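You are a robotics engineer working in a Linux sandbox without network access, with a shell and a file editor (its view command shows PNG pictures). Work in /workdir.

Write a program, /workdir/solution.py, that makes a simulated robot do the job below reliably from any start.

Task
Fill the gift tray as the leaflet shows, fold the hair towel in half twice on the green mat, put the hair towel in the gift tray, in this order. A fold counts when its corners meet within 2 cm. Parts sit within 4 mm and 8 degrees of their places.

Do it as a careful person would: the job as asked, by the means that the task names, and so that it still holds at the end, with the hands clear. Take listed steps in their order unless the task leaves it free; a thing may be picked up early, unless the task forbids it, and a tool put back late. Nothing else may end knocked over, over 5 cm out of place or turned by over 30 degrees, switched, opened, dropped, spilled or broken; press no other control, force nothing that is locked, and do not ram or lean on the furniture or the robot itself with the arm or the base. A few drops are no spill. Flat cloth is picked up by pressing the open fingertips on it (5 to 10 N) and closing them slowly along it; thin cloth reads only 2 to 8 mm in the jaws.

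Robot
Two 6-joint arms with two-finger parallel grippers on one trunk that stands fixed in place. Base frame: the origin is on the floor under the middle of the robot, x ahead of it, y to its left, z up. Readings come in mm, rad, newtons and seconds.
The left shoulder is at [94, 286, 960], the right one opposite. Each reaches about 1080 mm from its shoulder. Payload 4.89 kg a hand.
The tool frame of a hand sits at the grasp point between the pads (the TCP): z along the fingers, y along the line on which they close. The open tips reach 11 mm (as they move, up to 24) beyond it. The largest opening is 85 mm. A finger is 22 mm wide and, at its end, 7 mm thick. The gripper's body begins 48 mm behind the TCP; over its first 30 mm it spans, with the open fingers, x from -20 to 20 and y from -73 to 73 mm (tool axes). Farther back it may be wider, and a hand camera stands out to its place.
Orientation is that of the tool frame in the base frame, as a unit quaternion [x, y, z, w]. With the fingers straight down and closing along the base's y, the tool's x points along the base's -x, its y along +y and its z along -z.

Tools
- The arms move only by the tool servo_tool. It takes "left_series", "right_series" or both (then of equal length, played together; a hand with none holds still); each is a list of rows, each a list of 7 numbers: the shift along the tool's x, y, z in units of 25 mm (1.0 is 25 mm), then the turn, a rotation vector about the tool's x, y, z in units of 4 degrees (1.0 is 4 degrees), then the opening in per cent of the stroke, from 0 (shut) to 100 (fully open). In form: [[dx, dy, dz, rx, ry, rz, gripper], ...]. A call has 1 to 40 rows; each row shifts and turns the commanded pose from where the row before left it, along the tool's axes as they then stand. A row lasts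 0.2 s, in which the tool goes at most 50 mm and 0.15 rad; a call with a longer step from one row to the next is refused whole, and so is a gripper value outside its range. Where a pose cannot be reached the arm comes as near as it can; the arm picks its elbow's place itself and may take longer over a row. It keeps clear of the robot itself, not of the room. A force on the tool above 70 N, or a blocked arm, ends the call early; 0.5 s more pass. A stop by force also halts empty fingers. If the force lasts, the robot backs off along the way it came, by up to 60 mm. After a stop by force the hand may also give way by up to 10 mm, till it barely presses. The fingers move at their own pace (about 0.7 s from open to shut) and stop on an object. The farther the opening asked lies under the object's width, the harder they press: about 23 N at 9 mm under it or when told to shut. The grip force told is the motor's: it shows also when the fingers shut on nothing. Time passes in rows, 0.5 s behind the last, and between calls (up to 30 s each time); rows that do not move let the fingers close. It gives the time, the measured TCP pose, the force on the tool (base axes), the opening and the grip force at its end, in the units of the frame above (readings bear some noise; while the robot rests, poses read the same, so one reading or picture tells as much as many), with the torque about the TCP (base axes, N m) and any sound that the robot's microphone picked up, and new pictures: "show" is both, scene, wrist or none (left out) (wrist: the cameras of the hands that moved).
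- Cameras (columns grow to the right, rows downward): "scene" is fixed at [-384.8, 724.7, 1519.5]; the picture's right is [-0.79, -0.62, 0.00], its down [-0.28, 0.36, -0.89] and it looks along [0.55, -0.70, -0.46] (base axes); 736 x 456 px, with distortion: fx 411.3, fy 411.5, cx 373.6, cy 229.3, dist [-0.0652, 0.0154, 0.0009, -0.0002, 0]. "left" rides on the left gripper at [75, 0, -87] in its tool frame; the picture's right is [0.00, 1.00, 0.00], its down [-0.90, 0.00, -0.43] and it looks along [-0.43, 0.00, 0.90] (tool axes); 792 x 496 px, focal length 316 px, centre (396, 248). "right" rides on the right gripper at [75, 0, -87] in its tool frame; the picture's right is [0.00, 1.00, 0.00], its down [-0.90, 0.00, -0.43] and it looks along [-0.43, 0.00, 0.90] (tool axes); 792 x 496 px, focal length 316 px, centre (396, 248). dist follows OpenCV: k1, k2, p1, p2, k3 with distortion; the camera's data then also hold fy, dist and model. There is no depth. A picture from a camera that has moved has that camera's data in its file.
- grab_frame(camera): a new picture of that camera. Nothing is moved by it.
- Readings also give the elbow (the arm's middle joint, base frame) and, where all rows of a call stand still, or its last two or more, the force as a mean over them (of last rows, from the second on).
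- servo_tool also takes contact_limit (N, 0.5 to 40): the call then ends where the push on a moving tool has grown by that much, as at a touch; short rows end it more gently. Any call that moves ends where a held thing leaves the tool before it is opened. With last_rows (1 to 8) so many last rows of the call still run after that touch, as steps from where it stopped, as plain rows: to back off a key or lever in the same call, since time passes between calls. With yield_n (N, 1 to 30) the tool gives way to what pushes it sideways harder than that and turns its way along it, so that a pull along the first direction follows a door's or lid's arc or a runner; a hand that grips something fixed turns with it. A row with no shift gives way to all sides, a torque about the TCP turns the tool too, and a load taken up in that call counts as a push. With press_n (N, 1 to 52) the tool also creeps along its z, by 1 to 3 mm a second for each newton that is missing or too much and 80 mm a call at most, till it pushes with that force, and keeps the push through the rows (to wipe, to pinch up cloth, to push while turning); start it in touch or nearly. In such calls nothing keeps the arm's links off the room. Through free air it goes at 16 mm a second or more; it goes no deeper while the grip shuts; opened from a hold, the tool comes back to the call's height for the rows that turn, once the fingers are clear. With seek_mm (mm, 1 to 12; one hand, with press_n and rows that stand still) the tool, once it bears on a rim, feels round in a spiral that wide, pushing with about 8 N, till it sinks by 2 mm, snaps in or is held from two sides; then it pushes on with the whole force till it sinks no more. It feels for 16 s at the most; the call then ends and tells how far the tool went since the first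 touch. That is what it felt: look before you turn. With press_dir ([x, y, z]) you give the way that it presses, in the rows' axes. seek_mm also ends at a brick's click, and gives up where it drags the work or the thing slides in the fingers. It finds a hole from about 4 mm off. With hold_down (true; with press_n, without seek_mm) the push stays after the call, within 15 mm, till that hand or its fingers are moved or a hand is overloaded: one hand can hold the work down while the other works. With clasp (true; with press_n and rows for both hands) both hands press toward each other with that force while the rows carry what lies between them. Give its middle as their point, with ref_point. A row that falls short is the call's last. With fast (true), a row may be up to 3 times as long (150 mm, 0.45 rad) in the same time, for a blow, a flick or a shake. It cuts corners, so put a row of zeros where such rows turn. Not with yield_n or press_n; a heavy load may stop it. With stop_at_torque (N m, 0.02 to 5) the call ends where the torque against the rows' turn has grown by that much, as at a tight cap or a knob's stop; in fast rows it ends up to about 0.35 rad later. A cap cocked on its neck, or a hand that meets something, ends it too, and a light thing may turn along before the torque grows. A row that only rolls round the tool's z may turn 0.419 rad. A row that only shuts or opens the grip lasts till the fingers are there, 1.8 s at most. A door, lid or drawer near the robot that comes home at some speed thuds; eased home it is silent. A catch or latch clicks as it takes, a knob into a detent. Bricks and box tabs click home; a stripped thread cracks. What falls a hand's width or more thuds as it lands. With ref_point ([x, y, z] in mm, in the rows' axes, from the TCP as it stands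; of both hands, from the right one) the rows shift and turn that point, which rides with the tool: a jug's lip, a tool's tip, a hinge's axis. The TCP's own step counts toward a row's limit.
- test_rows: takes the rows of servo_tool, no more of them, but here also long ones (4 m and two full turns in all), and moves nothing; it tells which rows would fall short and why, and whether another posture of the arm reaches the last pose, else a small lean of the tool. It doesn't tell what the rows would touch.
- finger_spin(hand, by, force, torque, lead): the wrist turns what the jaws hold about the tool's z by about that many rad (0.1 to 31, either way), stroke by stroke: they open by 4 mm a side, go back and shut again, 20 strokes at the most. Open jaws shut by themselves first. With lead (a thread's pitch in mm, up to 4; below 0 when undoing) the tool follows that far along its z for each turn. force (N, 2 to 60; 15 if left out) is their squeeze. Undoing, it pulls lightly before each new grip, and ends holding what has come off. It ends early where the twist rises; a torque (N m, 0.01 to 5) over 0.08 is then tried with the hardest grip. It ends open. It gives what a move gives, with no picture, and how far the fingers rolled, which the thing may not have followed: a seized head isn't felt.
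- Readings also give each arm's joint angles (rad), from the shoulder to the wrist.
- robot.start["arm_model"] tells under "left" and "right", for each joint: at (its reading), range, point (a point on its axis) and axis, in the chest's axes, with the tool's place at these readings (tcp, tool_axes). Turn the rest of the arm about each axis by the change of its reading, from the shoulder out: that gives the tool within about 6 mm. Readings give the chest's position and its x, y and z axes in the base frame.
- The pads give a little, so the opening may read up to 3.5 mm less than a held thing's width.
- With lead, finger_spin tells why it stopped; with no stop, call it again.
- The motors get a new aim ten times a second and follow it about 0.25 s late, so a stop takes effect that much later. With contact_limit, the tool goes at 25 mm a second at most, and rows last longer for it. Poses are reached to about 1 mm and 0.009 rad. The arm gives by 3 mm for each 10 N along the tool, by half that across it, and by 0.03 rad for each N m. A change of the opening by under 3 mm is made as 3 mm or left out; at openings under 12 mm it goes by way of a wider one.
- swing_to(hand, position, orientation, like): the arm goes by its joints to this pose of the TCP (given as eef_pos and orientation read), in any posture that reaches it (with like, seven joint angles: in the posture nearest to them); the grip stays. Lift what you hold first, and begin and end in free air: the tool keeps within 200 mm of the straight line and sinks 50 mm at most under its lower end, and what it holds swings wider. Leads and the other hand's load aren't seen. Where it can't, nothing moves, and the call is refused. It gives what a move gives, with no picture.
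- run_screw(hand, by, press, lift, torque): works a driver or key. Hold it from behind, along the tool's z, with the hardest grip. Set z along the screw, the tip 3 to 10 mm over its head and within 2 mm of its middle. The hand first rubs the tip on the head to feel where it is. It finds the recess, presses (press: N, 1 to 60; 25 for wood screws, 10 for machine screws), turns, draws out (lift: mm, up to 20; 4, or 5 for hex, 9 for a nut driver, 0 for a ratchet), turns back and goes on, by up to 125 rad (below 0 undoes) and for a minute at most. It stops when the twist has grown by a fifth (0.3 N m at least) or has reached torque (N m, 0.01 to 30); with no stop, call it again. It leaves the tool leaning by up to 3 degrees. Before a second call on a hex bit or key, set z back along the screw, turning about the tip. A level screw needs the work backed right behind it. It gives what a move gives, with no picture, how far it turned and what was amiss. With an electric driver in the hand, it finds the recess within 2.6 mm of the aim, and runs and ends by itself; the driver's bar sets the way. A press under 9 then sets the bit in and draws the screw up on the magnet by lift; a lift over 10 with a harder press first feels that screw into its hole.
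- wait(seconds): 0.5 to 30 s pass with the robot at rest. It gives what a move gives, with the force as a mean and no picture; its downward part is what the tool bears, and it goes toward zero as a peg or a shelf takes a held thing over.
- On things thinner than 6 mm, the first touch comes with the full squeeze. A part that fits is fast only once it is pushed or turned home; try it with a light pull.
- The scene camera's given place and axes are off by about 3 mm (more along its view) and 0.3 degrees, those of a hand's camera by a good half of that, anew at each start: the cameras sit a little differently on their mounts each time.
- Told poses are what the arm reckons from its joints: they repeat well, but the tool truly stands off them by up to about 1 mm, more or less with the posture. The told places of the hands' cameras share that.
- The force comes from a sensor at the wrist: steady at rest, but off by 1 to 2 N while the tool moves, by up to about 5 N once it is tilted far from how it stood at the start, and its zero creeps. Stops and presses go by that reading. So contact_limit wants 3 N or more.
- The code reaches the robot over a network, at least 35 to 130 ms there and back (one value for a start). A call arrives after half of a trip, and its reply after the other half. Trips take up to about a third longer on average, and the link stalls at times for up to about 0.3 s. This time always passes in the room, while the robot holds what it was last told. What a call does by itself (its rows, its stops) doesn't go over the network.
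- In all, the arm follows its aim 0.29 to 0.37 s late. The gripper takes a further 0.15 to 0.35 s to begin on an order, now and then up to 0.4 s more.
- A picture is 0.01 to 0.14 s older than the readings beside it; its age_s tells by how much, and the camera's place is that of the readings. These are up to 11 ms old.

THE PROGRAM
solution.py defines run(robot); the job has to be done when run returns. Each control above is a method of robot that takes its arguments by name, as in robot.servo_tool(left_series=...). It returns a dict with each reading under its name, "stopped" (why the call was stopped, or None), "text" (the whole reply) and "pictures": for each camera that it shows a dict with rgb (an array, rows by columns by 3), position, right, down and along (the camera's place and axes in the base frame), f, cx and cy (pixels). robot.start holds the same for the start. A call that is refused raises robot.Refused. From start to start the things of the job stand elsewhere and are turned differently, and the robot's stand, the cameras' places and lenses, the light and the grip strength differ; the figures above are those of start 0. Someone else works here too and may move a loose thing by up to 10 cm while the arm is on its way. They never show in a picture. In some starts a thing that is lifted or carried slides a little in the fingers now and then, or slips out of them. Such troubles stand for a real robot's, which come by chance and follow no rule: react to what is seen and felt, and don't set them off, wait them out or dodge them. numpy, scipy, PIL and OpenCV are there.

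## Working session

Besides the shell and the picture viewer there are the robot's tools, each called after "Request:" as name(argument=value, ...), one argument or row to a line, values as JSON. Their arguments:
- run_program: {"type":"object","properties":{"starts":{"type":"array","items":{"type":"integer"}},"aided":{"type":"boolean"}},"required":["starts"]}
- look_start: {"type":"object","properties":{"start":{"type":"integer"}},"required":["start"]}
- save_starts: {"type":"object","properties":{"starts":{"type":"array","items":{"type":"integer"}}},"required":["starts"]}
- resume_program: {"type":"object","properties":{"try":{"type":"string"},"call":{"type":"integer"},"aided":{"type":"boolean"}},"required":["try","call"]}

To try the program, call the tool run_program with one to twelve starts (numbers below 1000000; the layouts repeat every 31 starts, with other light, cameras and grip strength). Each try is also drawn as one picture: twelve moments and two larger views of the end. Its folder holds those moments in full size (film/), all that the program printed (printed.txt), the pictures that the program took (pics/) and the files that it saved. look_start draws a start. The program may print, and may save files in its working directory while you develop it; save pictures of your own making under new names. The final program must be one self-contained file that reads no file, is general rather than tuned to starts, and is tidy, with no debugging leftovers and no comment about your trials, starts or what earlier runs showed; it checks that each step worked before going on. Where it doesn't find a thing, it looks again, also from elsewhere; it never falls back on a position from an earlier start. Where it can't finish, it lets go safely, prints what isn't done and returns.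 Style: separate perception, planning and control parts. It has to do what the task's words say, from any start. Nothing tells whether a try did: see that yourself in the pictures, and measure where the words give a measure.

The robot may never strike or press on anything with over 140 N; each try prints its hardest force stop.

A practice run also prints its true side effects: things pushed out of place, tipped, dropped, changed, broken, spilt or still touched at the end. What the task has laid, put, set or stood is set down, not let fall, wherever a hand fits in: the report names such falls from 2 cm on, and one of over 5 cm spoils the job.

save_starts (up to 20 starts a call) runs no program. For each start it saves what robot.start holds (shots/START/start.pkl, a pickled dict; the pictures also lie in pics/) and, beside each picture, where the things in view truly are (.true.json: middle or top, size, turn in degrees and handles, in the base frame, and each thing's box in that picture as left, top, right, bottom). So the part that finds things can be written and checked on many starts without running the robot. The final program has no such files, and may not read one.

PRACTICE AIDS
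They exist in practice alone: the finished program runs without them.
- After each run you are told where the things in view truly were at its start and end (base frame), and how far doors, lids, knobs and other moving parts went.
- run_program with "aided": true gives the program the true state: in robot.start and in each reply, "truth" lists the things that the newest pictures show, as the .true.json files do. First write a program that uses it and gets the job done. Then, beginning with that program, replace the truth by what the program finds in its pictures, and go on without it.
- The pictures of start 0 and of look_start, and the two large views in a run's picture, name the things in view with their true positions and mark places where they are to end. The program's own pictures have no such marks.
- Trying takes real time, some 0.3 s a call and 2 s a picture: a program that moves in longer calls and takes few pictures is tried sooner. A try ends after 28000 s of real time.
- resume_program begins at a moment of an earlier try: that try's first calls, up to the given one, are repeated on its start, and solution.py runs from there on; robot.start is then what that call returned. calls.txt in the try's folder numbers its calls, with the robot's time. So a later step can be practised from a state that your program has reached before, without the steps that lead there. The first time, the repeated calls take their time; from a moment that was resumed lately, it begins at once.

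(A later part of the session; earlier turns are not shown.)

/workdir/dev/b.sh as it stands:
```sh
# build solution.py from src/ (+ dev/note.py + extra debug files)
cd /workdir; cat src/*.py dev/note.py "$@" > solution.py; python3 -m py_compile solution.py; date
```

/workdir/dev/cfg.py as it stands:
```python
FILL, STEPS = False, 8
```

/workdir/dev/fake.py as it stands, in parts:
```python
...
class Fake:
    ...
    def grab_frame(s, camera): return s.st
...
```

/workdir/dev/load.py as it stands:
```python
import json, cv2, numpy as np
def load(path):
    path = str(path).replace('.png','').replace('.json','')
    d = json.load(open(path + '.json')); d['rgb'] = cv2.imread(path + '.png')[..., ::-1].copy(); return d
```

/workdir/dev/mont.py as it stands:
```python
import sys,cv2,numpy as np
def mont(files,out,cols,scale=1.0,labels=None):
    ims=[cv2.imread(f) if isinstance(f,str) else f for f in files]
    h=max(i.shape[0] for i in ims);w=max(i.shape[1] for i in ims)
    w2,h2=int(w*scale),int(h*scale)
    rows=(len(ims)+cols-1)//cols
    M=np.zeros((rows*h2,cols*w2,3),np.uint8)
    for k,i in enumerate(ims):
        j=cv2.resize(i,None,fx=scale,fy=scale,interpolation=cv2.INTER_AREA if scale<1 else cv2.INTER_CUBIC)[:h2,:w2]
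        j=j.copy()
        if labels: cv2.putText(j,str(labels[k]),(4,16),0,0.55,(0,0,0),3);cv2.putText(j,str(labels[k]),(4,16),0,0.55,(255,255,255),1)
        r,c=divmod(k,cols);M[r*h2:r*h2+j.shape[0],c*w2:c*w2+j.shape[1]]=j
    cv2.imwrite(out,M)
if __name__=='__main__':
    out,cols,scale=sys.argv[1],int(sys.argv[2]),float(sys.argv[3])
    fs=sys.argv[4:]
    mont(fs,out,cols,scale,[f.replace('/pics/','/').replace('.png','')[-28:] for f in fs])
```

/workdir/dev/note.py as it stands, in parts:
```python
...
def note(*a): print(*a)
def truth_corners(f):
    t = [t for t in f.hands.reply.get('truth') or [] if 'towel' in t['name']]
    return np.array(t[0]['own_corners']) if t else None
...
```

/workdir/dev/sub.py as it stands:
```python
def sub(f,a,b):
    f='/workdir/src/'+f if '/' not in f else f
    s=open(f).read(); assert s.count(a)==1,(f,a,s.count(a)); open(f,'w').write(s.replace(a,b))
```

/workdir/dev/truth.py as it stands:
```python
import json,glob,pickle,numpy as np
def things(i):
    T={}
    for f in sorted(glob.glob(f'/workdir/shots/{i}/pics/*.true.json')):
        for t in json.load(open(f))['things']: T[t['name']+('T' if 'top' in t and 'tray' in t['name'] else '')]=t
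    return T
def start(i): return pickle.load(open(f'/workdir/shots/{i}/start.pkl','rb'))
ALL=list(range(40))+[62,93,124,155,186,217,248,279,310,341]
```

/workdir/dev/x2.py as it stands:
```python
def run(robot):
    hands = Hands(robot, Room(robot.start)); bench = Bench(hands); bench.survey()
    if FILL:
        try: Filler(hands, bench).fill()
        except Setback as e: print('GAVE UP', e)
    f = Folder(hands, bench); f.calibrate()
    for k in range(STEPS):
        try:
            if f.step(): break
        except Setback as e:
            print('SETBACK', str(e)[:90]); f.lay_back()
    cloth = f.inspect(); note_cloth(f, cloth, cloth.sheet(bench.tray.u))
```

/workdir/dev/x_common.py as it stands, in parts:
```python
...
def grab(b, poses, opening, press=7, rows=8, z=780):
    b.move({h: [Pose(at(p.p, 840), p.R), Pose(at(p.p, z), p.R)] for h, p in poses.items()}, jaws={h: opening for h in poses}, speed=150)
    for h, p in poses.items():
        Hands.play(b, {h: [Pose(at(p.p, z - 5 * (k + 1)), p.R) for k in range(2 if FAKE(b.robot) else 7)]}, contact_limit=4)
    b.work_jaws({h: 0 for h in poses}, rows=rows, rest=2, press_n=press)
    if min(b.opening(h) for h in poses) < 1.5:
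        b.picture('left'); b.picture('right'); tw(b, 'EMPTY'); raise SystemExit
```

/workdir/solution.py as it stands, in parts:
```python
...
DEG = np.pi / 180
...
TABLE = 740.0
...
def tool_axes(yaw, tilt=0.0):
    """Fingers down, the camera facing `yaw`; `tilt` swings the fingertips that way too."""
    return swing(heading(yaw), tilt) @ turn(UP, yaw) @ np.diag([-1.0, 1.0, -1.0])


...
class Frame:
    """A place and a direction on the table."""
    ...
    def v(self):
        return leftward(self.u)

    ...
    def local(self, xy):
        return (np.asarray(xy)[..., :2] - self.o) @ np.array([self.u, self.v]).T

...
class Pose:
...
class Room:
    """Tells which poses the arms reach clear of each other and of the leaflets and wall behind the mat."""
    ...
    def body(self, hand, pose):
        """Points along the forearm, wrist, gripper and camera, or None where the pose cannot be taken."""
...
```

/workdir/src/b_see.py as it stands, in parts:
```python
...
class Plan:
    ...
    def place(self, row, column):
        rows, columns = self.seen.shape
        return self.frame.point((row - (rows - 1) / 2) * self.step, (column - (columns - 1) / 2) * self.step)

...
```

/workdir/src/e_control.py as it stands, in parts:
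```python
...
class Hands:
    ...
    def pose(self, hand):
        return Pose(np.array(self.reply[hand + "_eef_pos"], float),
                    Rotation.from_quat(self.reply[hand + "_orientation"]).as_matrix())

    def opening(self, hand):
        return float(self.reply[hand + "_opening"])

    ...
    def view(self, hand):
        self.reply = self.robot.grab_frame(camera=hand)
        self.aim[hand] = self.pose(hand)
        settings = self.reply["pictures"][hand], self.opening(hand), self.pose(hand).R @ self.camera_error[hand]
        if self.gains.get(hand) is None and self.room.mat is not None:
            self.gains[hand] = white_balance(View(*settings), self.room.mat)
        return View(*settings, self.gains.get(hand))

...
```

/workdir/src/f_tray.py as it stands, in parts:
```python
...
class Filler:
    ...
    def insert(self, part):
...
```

Request:
run_program(
  starts=[0,4,5,8],
  aided=true,
)

```text
start 0: the program crashed; ended at 2 s after 2 calls; force stops 0; side effects: none; picture: runs/032_start0/film.png
truly, at the start (base frame, mm): mini shampoo middle [654.0, 365.0, 782.0], turned 115.0 degrees; mini conditioner middle [629.0, 277.0, 782.0], turned 74.0 degrees; mini shower gel middle [655.0, 218.0, 782.0], turned -85.0 degrees; wrapped soap middle [635.0, 143.0, 760.0], turned 158.0 degrees; hair towel middle [795.0, -185.0, 762.0], its own corners [[793.0, -189.0, 746.0], [919.0, -281.0, 749.0], [865.0, -75.0, 745.0], [678.0, -76.0, 745.0]], 38% lying open; green mat top [775.0, -155.0, 742.0], turned -90.0 degrees; gift tray top [864.0, 235.0, 745.0], turned 180.0 degrees; gift tray middle [830.0, 235.0, 757.0], turned 180.0 degrees
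truly, at the end (base frame, mm): mini shampoo middle [654.0, 365.0, 782.0], turned 115.0 degrees; mini conditioner middle [629.0, 277.0, 782.0], turned 74.0 degrees; mini shower gel middle [655.0, 218.0, 782.0], turned -85.0 degrees; wrapped soap middle [635.0, 143.0, 760.0], turned 158.0 degrees; hair towel middle [795.0, -185.0, 762.0], its own corners [[793.0, -189.0, 746.0], [919.0, -281.0, 749.0], [865.0, -75.0, 745.0], [678.0, -76.0, 745.0]], 38% lying open; green mat top [775.0, -155.0, 742.0], turned -90.0 degrees; gift tray top [864.0, 235.0, 745.0], turned 180.0 degrees
Traceback (most recent call last):
  File "solution.py", line 1273, in run
    hands = Hands(robot, Room(robot.start)); bench = Bench(hands); bench.survey()
                                                                   ~~~~~~~~~~~~^^
  File "solution.py", line 958, in survey
    views += [hands.view(h) for h in HANDS]
              ~~~~~~~~~~^^^
  File "solution.py", line 833, in view
    self.aim[hand] = self.pose(hand)
                     ~~~~~~~~~^^^^^^
  File "solution.py", line 822, in pose
    return Pose(np.array(self.reply[hand + "_eef_pos"], float),
                         ~~~~~~~~~~^^^^^^^^^^^^^^^^^^^
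KeyError: 'left_eef_pos'

start 4: the program crashed; ended at 2 s after 2 calls; force stops 0; side effects: none; picture: runs/032_start4/film.png
truly, at the start (base frame, mm): mini shampoo middle [682.0, 402.0, 782.0], turned -88.0 degrees; mini conditioner middle [671.0, 353.0, 782.0], turned -94.0 degrees; mini shower gel middle [681.0, 245.0, 782.0], turned 113.0 degrees; wrapped soap middle [677.0, 161.0, 760.0], turned 7.0 degrees; hair towel middle [836.0, -169.0, 763.0], its own corners [[842.0, -165.0, 745.0], [967.0, -215.0, 746.0], [857.0, -20.0, 745.0], [692.0, -77.0, 745.0]], 31% lying open; green mat top [825.0, -105.0, 742.0], turned -90.0 degrees; gift tray top [914.0, 285.0, 745.0], turned 180.0 degrees; gift tray middle [880.0, 285.0, 757.0], turned 180.0 degrees
truly, at the end (base frame, mm): mini shampoo middle [682.0, 402.0, 782.0], turned -88.0 degrees; mini conditioner middle [671.0, 353.0, 782.0], turned -94.0 degrees; mini shower gel middle [681.0, 245.0, 782.0], turned 113.0 degrees; wrapped soap middle [677.0, 161.0, 760.0], turned 7.0 degrees; hair towel middle [836.0, -169.0, 763.0], its own corners [[842.0, -165.0, 745.0], [967.0, -215.0, 746.0], [857.0, -20.0, 745.0], [692.0, -77.0, 745.0]], 31% lying open; green mat top [825.0, -105.0, 742.0], turned -90.0 degrees; gift tray top [914.0, 285.0, 745.0], turned 180.0 degrees
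Traceback (most recent call last):
  File "solution.py", line 1273, in run
    hands = Hands(robot, Room(robot.start)); bench = Bench(hands); bench.survey()
                                                                   ~~~~~~~~~~~~^^
  File "solution.py", line 958, in survey
    views += [hands.view(h) for h in HANDS]
              ~~~~~~~~~~^^^
  File "solution.py", line 833, in view
    self.aim[hand] = self.pose(hand)
                     ~~~~~~~~~^^^^^^
  File "solution.py", line 822, in pose
    return Pose(np.array(self.reply[hand + "_eef_pos"], float),
                         ~~~~~~~~~~^^^^^^^^^^^^^^^^^^^
KeyError: 'left_eef_pos'

start 5: the program crashed; ended at 2 s after 2 calls; force stops 0; side effects: none; picture: runs/032_start5/film.png
truly, at the start (base frame, mm): mini shampoo middle [683.0, 524.0, 782.0], turned 173.0 degrees; mini conditioner middle [700.0, 468.0, 782.0], turned -31.0 degrees; mini shower gel middle [664.0, 380.0, 782.0], turned 32.0 degrees; wrapped soap middle [685.0, 305.0, 760.0], turned 170.0 degrees; hair towel middle [816.0, -5.0, 765.0], its own corners [[794.0, -12.0, 745.0], [906.0, -113.0, 746.0], [900.0, 16.0, 763.0], [745.0, 146.0, 745.0]], 30% lying open; green mat top [825.0, -5.0, 742.0], turned -90.0 degrees; gift tray top [914.0, 385.0, 745.0], turned 180.0 degrees; gift tray middle [880.0, 385.0, 757.0], turned 180.0 degrees
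truly, at the end (base frame, mm): mini shampoo middle [683.0, 524.0, 782.0], turned 173.0 degrees; mini conditioner middle [700.0, 468.0, 782.0], turned -31.0 degrees; mini shower gel middle [664.0, 380.0, 782.0], turned 32.0 degrees; wrapped soap middle [685.0, 305.0, 760.0], turned 170.0 degrees; hair towel middle [816.0, -5.0, 765.0], its own corners [[794.0, -12.0, 745.0], [906.0, -113.0, 746.0], [900.0, 16.0, 763.0], [745.0, 146.0, 745.0]], 30% lying open; green mat top [825.0, -5.0, 742.0], turned -90.0 degrees; gift tray top [914.0, 385.0, 745.0], turned 180.0 degrees
Traceback (most recent call last):
  File "solution.py", line 1273, in run
    hands = Hands(robot, Room(robot.start)); bench = Bench(hands); bench.survey()
                                                                   ~~~~~~~~~~~~^^
  File "solution.py", line 958, in survey
    views += [hands.view(h) for h in HANDS]
              ~~~~~~~~~~^^^
  File "solution.py", line 833, in view
    self.aim[hand] = self.pose(hand)
                     ~~~~~~~~~^^^^^^
  File "solution.py", line 822, in pose
    return Pose(np.array(self.reply[hand + "_eef_pos"], float),
                         ~~~~~~~~~~^^^^^^^^^^^^^^^^^^^
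KeyError: 'left_eef_pos'

start 8: the program crashed; ended at 2 s after 2 calls; force stops 0; side effects: none; picture: runs/032_start8/film.png
truly, at the start (base frame, mm): mini shampoo middle [627.0, 491.0, 782.0], turned 58.0 degrees; mini conditioner middle [642.0, 435.0, 782.0], turned -89.0 degrees; mini shower gel middle [639.0, 373.0, 782.0], turned 26.0 degrees; wrapped soap middle [631.0, 276.0, 760.0], turned 180.0 degrees; hair towel middle [748.0, -105.0, 763.0], its own corners [[747.0, -111.0, 745.0], [853.0, -208.0, 749.0], [841.0, 0.0, 745.0], [638.0, 42.0, 745.0]], 35% lying open; green mat top [775.0, -5.0, 742.0], turned -90.0 degrees; gift tray top [864.0, 385.0, 745.0], turned 180.0 degrees; gift tray middle [830.0, 385.0, 757.0], turned 180.0 degrees
truly, at the end (base frame, mm): mini shampoo middle [627.0, 491.0, 782.0], turned 58.0 degrees; mini conditioner middle [642.0, 435.0, 782.0], turned -89.0 degrees; mini shower gel middle [639.0, 373.0, 782.0], turned 26.0 degrees; wrapped soap middle [631.0, 276.0, 760.0], turned 180.0 degrees; hair towel middle [748.0, -105.0, 763.0], its own corners [[747.0, -111.0, 745.0], [853.0, -208.0, 749.0], [841.0, 0.0, 745.0], [638.0, 42.0, 745.0]], 35% lying open; green mat top [775.0, -5.0, 742.0], turned -90.0 degrees; gift tray top [864.0, 385.0, 745.0], turned 180.0 degrees
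Traceback (most recent call last):
  File "solution.py", line 1273, in run
    hands = Hands(robot, Room(robot.start)); bench = Bench(hands); bench.survey()
                                                                   ~~~~~~~~~~~~^^
  File "solution.py", line 958, in survey
    views += [hands.view(h) for h in HANDS]
              ~~~~~~~~~~^^^
  File "solution.py", line 833, in view
    self.aim[hand] = self.pose(hand)
                     ~~~~~~~~~^^^^^^
  File "solution.py", line 822, in pose
    return Pose(np.array(self.reply[hand + "_eef_pos"], float),
                         ~~~~~~~~~~^^^^^^^^^^^^^^^^^^^
KeyError: 'left_eef_pos'
```

```bash
cd /workdir && python3 - <<'E'
import sys; sys.path.insert(0,'dev')
from sub import sub
sub('src/e_control.py','''        self.reply = self.robot.grab_frame(camera=hand)
        self.aim[hand] = self.pose(hand)
        settings = self.reply["pictures"][hand], self.opening(hand), self.pose(hand).R @ self.camera_error[hand]
''','''        picture = grab(self, hand)["pictures"][hand]
        settings = picture, self.opening(hand), self.pose(hand).R @ self.camera_error[hand]
''')
sub('dev/note.py',"f.hands.reply.get('truth')","f.hands.dbg.get('truth')")
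open('dev/note.py','a').write('''def grab(hands, hand):
    hands.dbg = hands.robot.grab_frame(camera=hand); return hands.dbg
''')
E
bash dev/b.sh dev/cfg.py dev/x2.py
```

```text
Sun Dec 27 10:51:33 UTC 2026
```

Request:
run_program(
  starts=[4],
  aided=true,
)

```text
start 4: the program ran to its end; ended at 380 s after 139 calls; force stops 0; side effects: none; picture: runs/033_start4/film.png
truly, at the start (base frame, mm): mini shampoo middle [682.0, 402.0, 782.0], turned -88.0 degrees; mini conditioner middle [671.0, 353.0, 782.0], turned -94.0 degrees; mini shower gel middle [681.0, 245.0, 782.0], turned 113.0 degrees; wrapped soap middle [677.0, 161.0, 760.0], turned 7.0 degrees; hair towel middle [836.0, -169.0, 763.0], its own corners [[842.0, -165.0, 745.0], [967.0, -215.0, 746.0], [857.0, -20.0, 745.0], [692.0, -77.0, 745.0]], 31% lying open; green mat top [825.0, -105.0, 742.0], turned -90.0 degrees; gift tray top [914.0, 285.0, 745.0], turned 180.0 degrees; gift tray middle [880.0, 285.0, 757.0], turned 180.0 degrees
truly, at the end (base frame, mm): mini shampoo middle [682.0, 402.0, 782.0], turned -88.0 degrees; mini conditioner middle [671.0, 353.0, 782.0], turned -94.0 degrees; mini shower gel middle [681.0, 245.0, 782.0], turned 113.0 degrees; wrapped soap middle [677.0, 161.0, 760.0], turned 7.0 degrees; hair towel middle [902.0, -84.0, 756.0], its own corners [[857.0, -151.0, 745.0], [886.0, -260.0, 791.0], [987.0, 10.0, 748.0], [962.0, 125.0, 745.0]], 38% lying open; green mat top [825.0, -105.0, 742.0], turned -90.0 degrees; gift tray top [914.0, 285.0, 745.0], turned 180.0 degrees; gift leaflet middle [1180.0, 3.0, 873.0], turned -85.0 degrees; gift tray middle [880.0, 285.0, 757.0], turned 180.0 degrees
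truly, parts that move: red mailer left inner wall turns from 90 (shut) to 0 (open) degrees: -0 at the start, -0 to -0 on the way, -0 at the end; red mailer left outer wall turns from 90 (shut) to 0 (open) degrees: -0 at the start, -0 to -0 on the way, -0 at the end; red mailer left front ear turns from 90 (shut) to 0 (open) degrees: -0 at the start, -0 to -0 on the way, -0 at the end; red mailer left back ear turns from 90 (shut) to 0 (open) degrees: 0 at the start, 0 to 0 on the way, 0 at the end; red mailer left lid wing turns from 90 (shut) to 0 (open) degrees: 0 at the start, 0 to 0 on the way, 0 at the end; red mailer left wall top turns from 90 (shut) to 0 (open) degrees: -0 at the start, -0 to -0 on the way, -0 at the end; red mailer lid turns from 90 (shut) to 0 (open) degrees: -0 at the start, -0 to -0 on the way, -0 at the end; red mailer back wall turns from 90 (shut) to 0 (open) degrees: -0 at the start, -0 to -0 on the way, -0 at the end
shift 1.5 0.5 0.96
t20 a0.31  
  open [7.1, 8.8];  half 179 [6.8, 8.5];t75 a0.50  
  open [6.8, 6.1];  half 194 [6.5, 5.4];t132 a0.57  
  open [7.5, 5.1];  half 160 [7.5, 2.7];t182 a0.70  
  open [8.5, 4.4];  half 194 [8.2, 4.4];t227 a0.46  
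  open [3.7, 6.1];  half 164 [3.1, 4.8];t282 a0.67  
  open [6.5, 8.2];  half 194 [6.1, 7.5];t332 a0.39  
SETBACK the fingers did not get hold of the towel
t358 a0.38  
SETBACK the fingers did not get hold of the towel
t380 a0.34
```

```bash
cd /workdir; ls runs/033_start4/pics | tr '\n' ' '; rm -f view/a.png; python3 dev/mont.py view/a.png 3 0.62 $(ls runs/033_start4/pics/*right.png | tail -n 9)
```

```text
000_left.json 000_left.png 000_right.json 000_right.png 000_scene.json 000_scene.png 002_left.json 002_left.png 003_right.json 003_right.png 006_right.json 006_right.png 009_right.json 009_right.png 011_right.json 011_right.png 014_right.json 014_right.png 035_right.json 035_right.png 037_right.json 037_right.png 040_right.json 040_right.png 060_right.json 060_right.png 062_right.json 062_right.png 064_right.json 064_right.png 083_right.json 083_right.png 085_right.json 085_right.png 087_right.json 087_right.png 089_right.json 089_right.png 107_right.json 107_right.png 109_right.json 109_right.png 126_right.json 126_right.png 128_right.json 128_right.png 130_right.json 130_right.png 147_right.json 147_right.png 149_right.json 149_right.png 159_right.json 159_right.png 162_right.json 162_right.png 172_right.json 172_right.png 174_right.json 174_right.png 
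```

View /workdir/view/a.png

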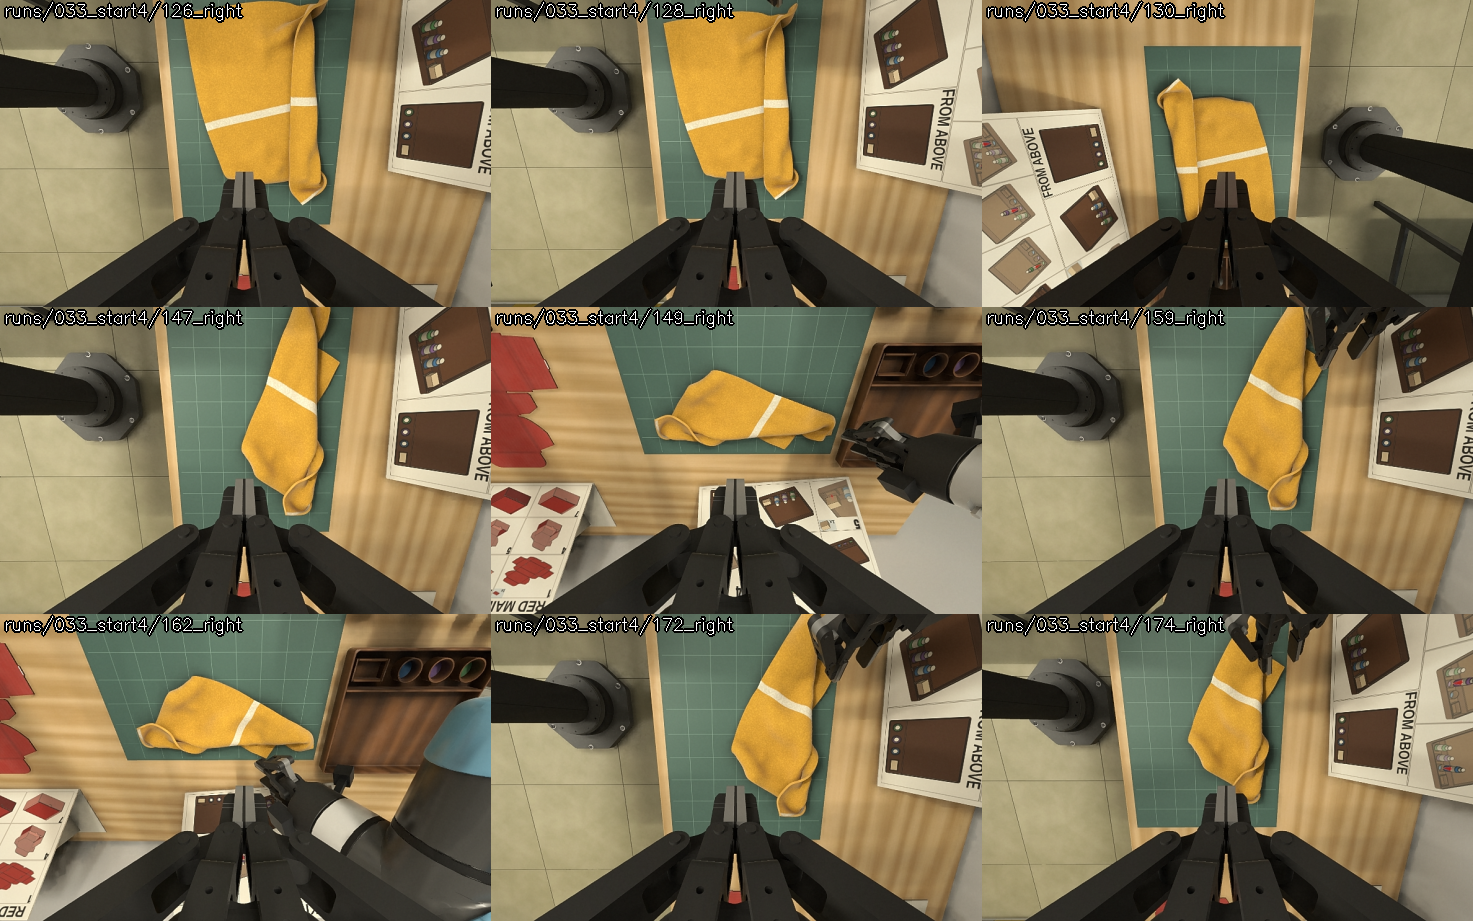

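```bash
cd /workdir && rm -f view/a.png; python3 dev/mont.py view/a.png 3 0.62 $(for n in 011 014 035 040 060 064 085 089 109; do echo runs/033_start4/pics/${n}_right.png; done); cat runs/033_start4/pics/035_right.json | head -c 900; sed -n 10,34p runs/033_start4/calls.txt | cut -c1-150
```

```text
{"position": [799.7, -80.9, 1139.5], "right": [1.0, -0.0006, -0.002], "down": [-0.0001, -0.9718, 0.2357], "along": [-0.0021, -0.2357, -0.9718], "f": 315.8, "cx": 396.0, "cy": 248.0, "age_s": 0.056}10 19.5 s servo_tool
11 19.5 s grab_frame
12 23.4 s servo_tool
13 26.5 s servo_tool
14 35.8 s servo_tool
15 38.2 s servo_tool
16 42.2 s servo_tool
17 43.7 s servo_tool
18 47.9 s servo_tool
19 53.6 s servo_tool
20 56.1 s servo_tool
21 60.9 s servo_tool
22 63.7 s servo_tool
23 65.3 s servo_tool
24 69.9 s servo_tool
25 69.9 s grab_frame
26 71.5 s servo_tool
27 71.5 s grab_frame
28 75.1 s servo_tool
29 75.2 s grab_frame
30 79.2 s servo_tool
31 82.2 s servo_tool
32 91.3 s servo_tool
33 94.5 s servo_tool
34 103.6 s servo_tool
```

View /workdir/view/a.png

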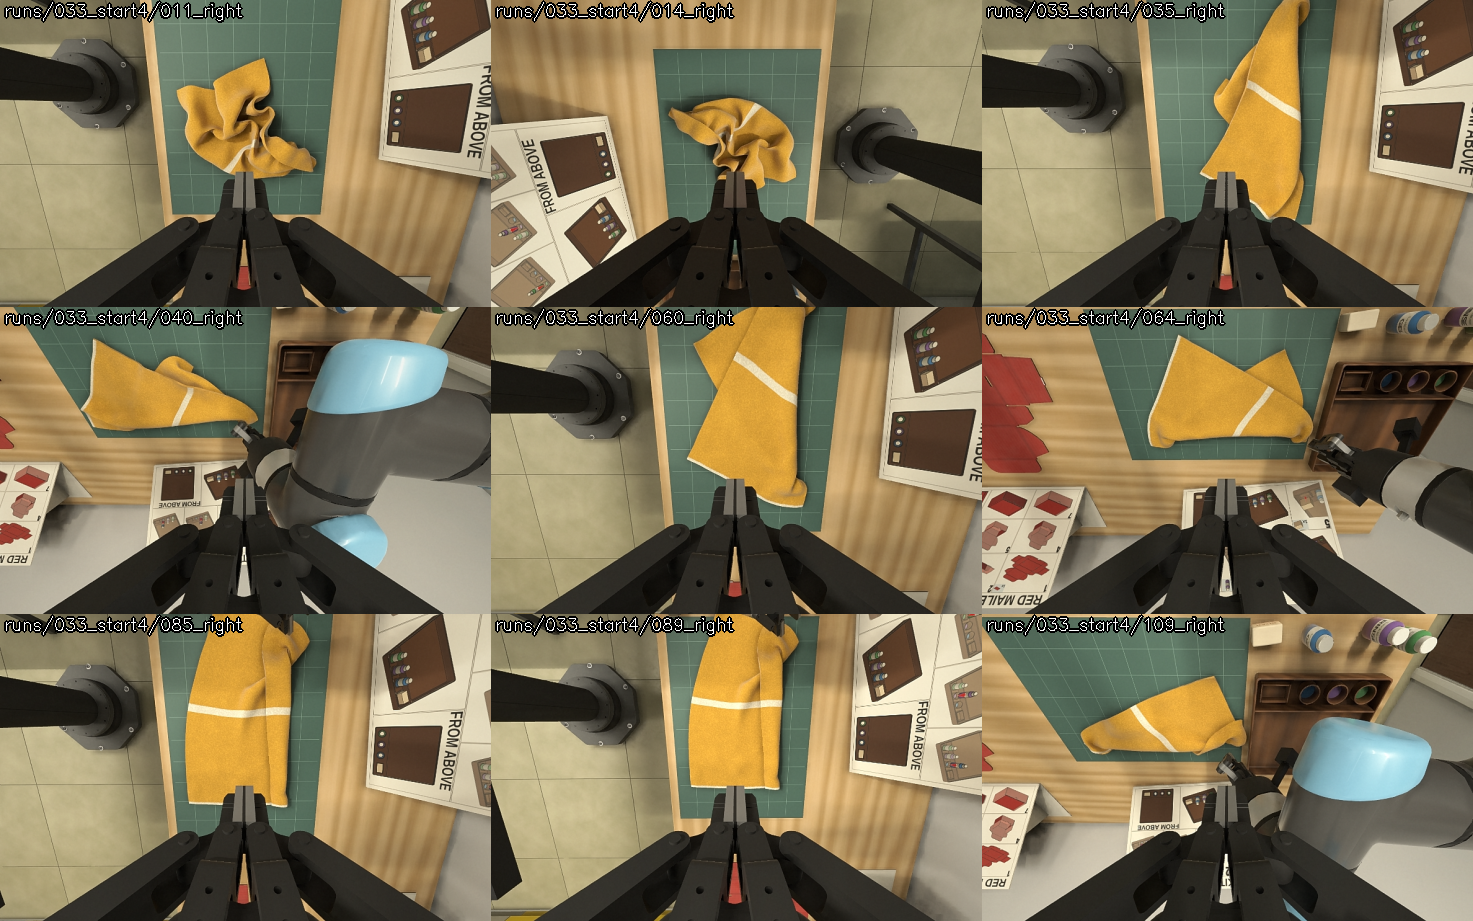

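```bash
cd /workdir
cat dev/t_heap.py; cat dev/mont.py; python3 - <<'E'
import pickle
s=pickle.load(open('shots/0/start.pkl','rb')); print(s['arm_model']['left']['range'], s['arm_model']['right']['range'])
E
```

```text
import sys,glob; sys.path.insert(0,'dev')
exec(open('src/a_base.py').read()+open('src/b_see.py').read()+open('src/c_cloth.py').read()); note=lambda *a:None
from load import load; from truth import things; from mont import mont
import pickle,time
def draw(v,M,C,extra=()):
    P=v.plan(M,(420,520),MAT_TOP+6,1.5); im=np.clip(P.rgb*P.seen[...,None],0,255).astype(np.uint8)[::-1,::-1,::-1].copy()
    px=lambda p:(np.array([173,140])-M.local(p)[...,::-1]/1.5).round().astype(np.int32)
    cv2.polylines(im,[px(C.outline)],True,(0,0,255),1)
    for c in C.tips(): cv2.line(im,tuple(px(c.tip)),tuple(px(c.tip-30*c.outward)),(255,0,0),2); cv2.putText(im,str(round(c.angle/DEG)),tuple(px(c.tip+12*c.outward)),0,0.35,(255,255,255),1)
    S=C.sheet(M.u)
    if S: cv2.polylines(im,[px(S.corners)],True,(0,255,0),1)
    return im
if __name__=='__main__':
  ims=[];L=[]
  for s in (11,13,2,3,7,28):
    r=glob.glob(f'runs/03?_start{s}')[-1]; T=things(s); f=sorted(glob.glob(r+'/pics/*.png'))[-1]; d=load(f); m=T.get('green mat') or dict(top=[855,175],yaw=0)
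    M=Frame(np.array(m['top'][:2]),m['yaw']*DEG+np.pi/2); v=View(d,0,0,white_balance(View(d,0),M)); t=time.time()
    C=Cloth([v],M,MAT_TOP+5); ims.append(draw(v,M.moved(0,-30),C));L.append(f'{s} {C.area/272/415:.2f}')
  print(time.time()-t)
  M=Frame(np.array([775,-155.]),0)
  for f in ['029_start0/flat','029_start124/flat','029_start124/fold1','029_start62/fold1','029_start124/fold2','029_start62/fold2']:
    try: d,T=pickle.load(open(f'runs/{f}.pkl','rb'))
    except Exception as e: print(e); continue
    v=View(d,30,0,white_balance(View(d,30),M)); C=Cloth([v],M,MAT_TOP+5); S=C.sheet(M.u); ims.append(draw(v,M,C)); L.append(f)
    print(f,getattr(C,'dbg',0),S and (S.corners.round().tolist(),S.sides.round()),[np.array(t['own_corners'])[:,:2].tolist() for t in T if 'towel' in t['name']])
  mont(ims,'view/a.png',4,1.0,L)
import sys,cv2,numpy as np
def mont(files,out,cols,scale=1.0,labels=None):
    ims=[cv2.imread(f) if isinstance(f,str) else f for f in files]
    h=max(i.shape[0] for i in ims);w=max(i.shape[1] for i in ims)
    w2,h2=int(w*scale),int(h*scale)
    rows=(len(ims)+cols-1)//cols
    M=np.zeros((rows*h2,cols*w2,3),np.uint8)
    for k,i in enumerate(ims):
        j=cv2.resize(i,None,fx=scale,fy=scale,interpolation=cv2.INTER_AREA if scale<1 else cv2.INTER_CUBIC)[:h2,:w2]
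        j=j.copy()
        if labels: cv2.putText(j,str(labels[k]),(4,16),0,0.55,(0,0,0),3);cv2.putText(j,str(labels[k]),(4,16),0,0.55,(255,255,255),1)
        r,c=divmod(k,cols);M[r*h2:r*h2+j.shape[0],c*w2:c*w2+j.shape[1]]=j
    cv2.imwrite(out,M)
if __name__=='__main__':
    out,cols,scale=sys.argv[1],int(sys.argv[2]),float(sys.argv[3])
    fs=sys.argv[4:]
    mont(fs,out,cols,scale,[f.replace('/pics/','/').replace('.png','')[-28:] for f in fs])
[[-2.96706, 2.96706], [-1.65806, 1.95477], [0.0, 0.0], [0.03491, 2.86234], [-1.15192, 4.76475], [-2.96706, 2.96706], [-3.05433, 3.05433]] [[-2.96706, 2.96706], [-1.65806, 1.95477], [0.0, 0.0], [0.03491, 2.86234], [-1.15192, 4.76475], [-2.96706, 2.96706], [-3.05433, 3.05433]]
```

```bash
cd /workdir && cat > dev/t_end.py <<'E'
import sys; sys.path.insert(0,'dev')
from truth import things,start
exec(open('solution.py').read())
R=Room(start(3)); a=R.arms['left']; print('hand',a.hand,'wrist',a.wrist,'off',a.wrist_offset,a.shoulder_offset,'upper',a.upper,a.fore,a.base, R.arms['right'].wrist_offset)
for i in (3,17,18,24,34):
    T=things(i); print(i,{k:(v.get('middle') or v.get('top'),v.get('yaw'),v.get('size')) for k,v in T.items() if 'leaflet' in k or 'mat' in k})
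M=Frame(np.array([855,75.]),np.pi/2)
for u in (150,165,180,200):
  for tilt in (0,10,20,-10):
    p=Pose(np.array([790,75+u,765.]),tool_axes(0,tilt*DEG)); b=R.body('left',p)
    if b is None: print(u,tilt,None); continue
    H=b[...,2]-TABLE; U=M.local(b)[...,0]; e=R.RADII[:,None]-np.minimum(np.maximum(.87*(226-U)+.49*H,H-275),510-U); k=np.unravel_index(e.argmax(),e.shape)
    print(u,tilt,k,round(e.max()),'u',round(U[k]),'h',round(H[k]))
E
python3 dev/t_end.py; grep -h -o "gift leaflet middle[^;]*" runs/*/report* runs/*/*.txt 2>/dev/null | sort | uniq -c | head
```

```text
hand 242.04952999999992 wrist 99.95421999999998 off -134.04594 -137.98020999999997 upper 425.01977487914905 391.9231156145125 [ 60.  420.1 960. ] 134.02991
3 {'gift leaflet': (None, 11.0, [420.0, 193.0, 265.0])}
17 {'green mat': ([855.0, 75.0, 742.0], 0.0, [480.0, 336.0]), 'gift leaflet': (None, -4.0, [420.0, 193.0, 265.0])}
18 {'green mat': ([855.0, 75.0, 742.0], 0.0, [480.0, 336.0]), 'gift leaflet': (None, -10.0, [420.0, 193.0, 265.0])}
24 {'green mat': ([855.0, 75.0, 742.0], 0.0, [480.0, 336.0]), 'gift leaflet': (None, 5.0, [420.0, 193.0, 265.0])}
34 {'gift leaflet': (None, 11.0, [420.0, 193.0, 265.0])}
150 0 (np.int64(1), np.int64(0)) -1 u 327 h 267
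150 10 (np.int64(1), np.int64(0)) 9 u 327 h 246
150 20 (np.int64(1), np.int64(0)) 23 u 327 h 218
150 -10 (np.int64(1), np.int64(0)) -8 u 326 h 281
165 0 (np.int64(1), np.int64(0)) 10 u 340 h 267
165 10 (np.int64(1), np.int64(0)) 21 u 340 h 246
165 20 (np.int64(1), np.int64(0)) 34 u 340 h 218
165 -10 (np.int64(1), np.int64(0)) 3 u 340 h 281
180 0 (np.int64(1), np.int64(0)) 22 u 353 h 267
180 10 (np.int64(1), np.int64(0)) 32 u 353 h 246
180 20 (np.int64(1), np.int64(0)) 46 u 353 h 218
180 -10 (np.int64(1), np.int64(0)) 15 u 353 h 281
200 0 (np.int64(1), np.int64(0)) 37 u 371 h 267
200 10 (np.int64(1), np.int64(0)) 47 u 371 h 246
200 20 (np.int64(1), np.int64(0)) 61 u 371 h 218
200 -10 (np.int64(1), np.int64(0)) 30 u 370 h 281
```

View /workdir/shots/3/pics/000_scene.png

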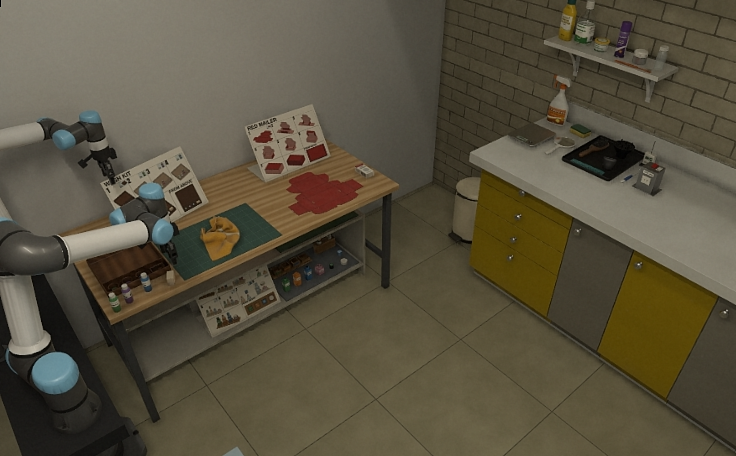

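```bash
cd /workdir && python3 - <<'E'
import sys; sys.path.insert(0,'dev')
from truth import things
import numpy as np
print(things(17)['gift leaflet'])
for i in range(31):
    T=things(i); L=T.get('gift leaflet'); m=T.get('green mat') or dict(top=[855,175],yaw=0)
    if not L: continue
    c=np.array([v for k,v in L.items() if k in('centre','center','middle','position','pos')][0][:2]); a=np.radians(m['yaw']+90); u=np.array([np.cos(a),np.sin(a)]); v=np.array([-u[1],u[0]])
    d=c-np.array(m['top'][:2]); print(i,round(d@u),round(d@v),round(L['yaw']-m['yaw']),end=' | ')
E
```

```text
{'name': 'gift leaflet', 'centre': [760.0, 409.0, 873.0], 'size': [420.0, 193.0, 265.0], 'yaw': -4.0, 'tilt': 0, 'foot_top_z': [740.0, 1005.0], 'box': [154, 162, 265, 241]}
3 340 123 11 | 17 334 95 -4 | 18 358 59 -10 | 20 358 153 -4 | 24 350 180 5 | 
```

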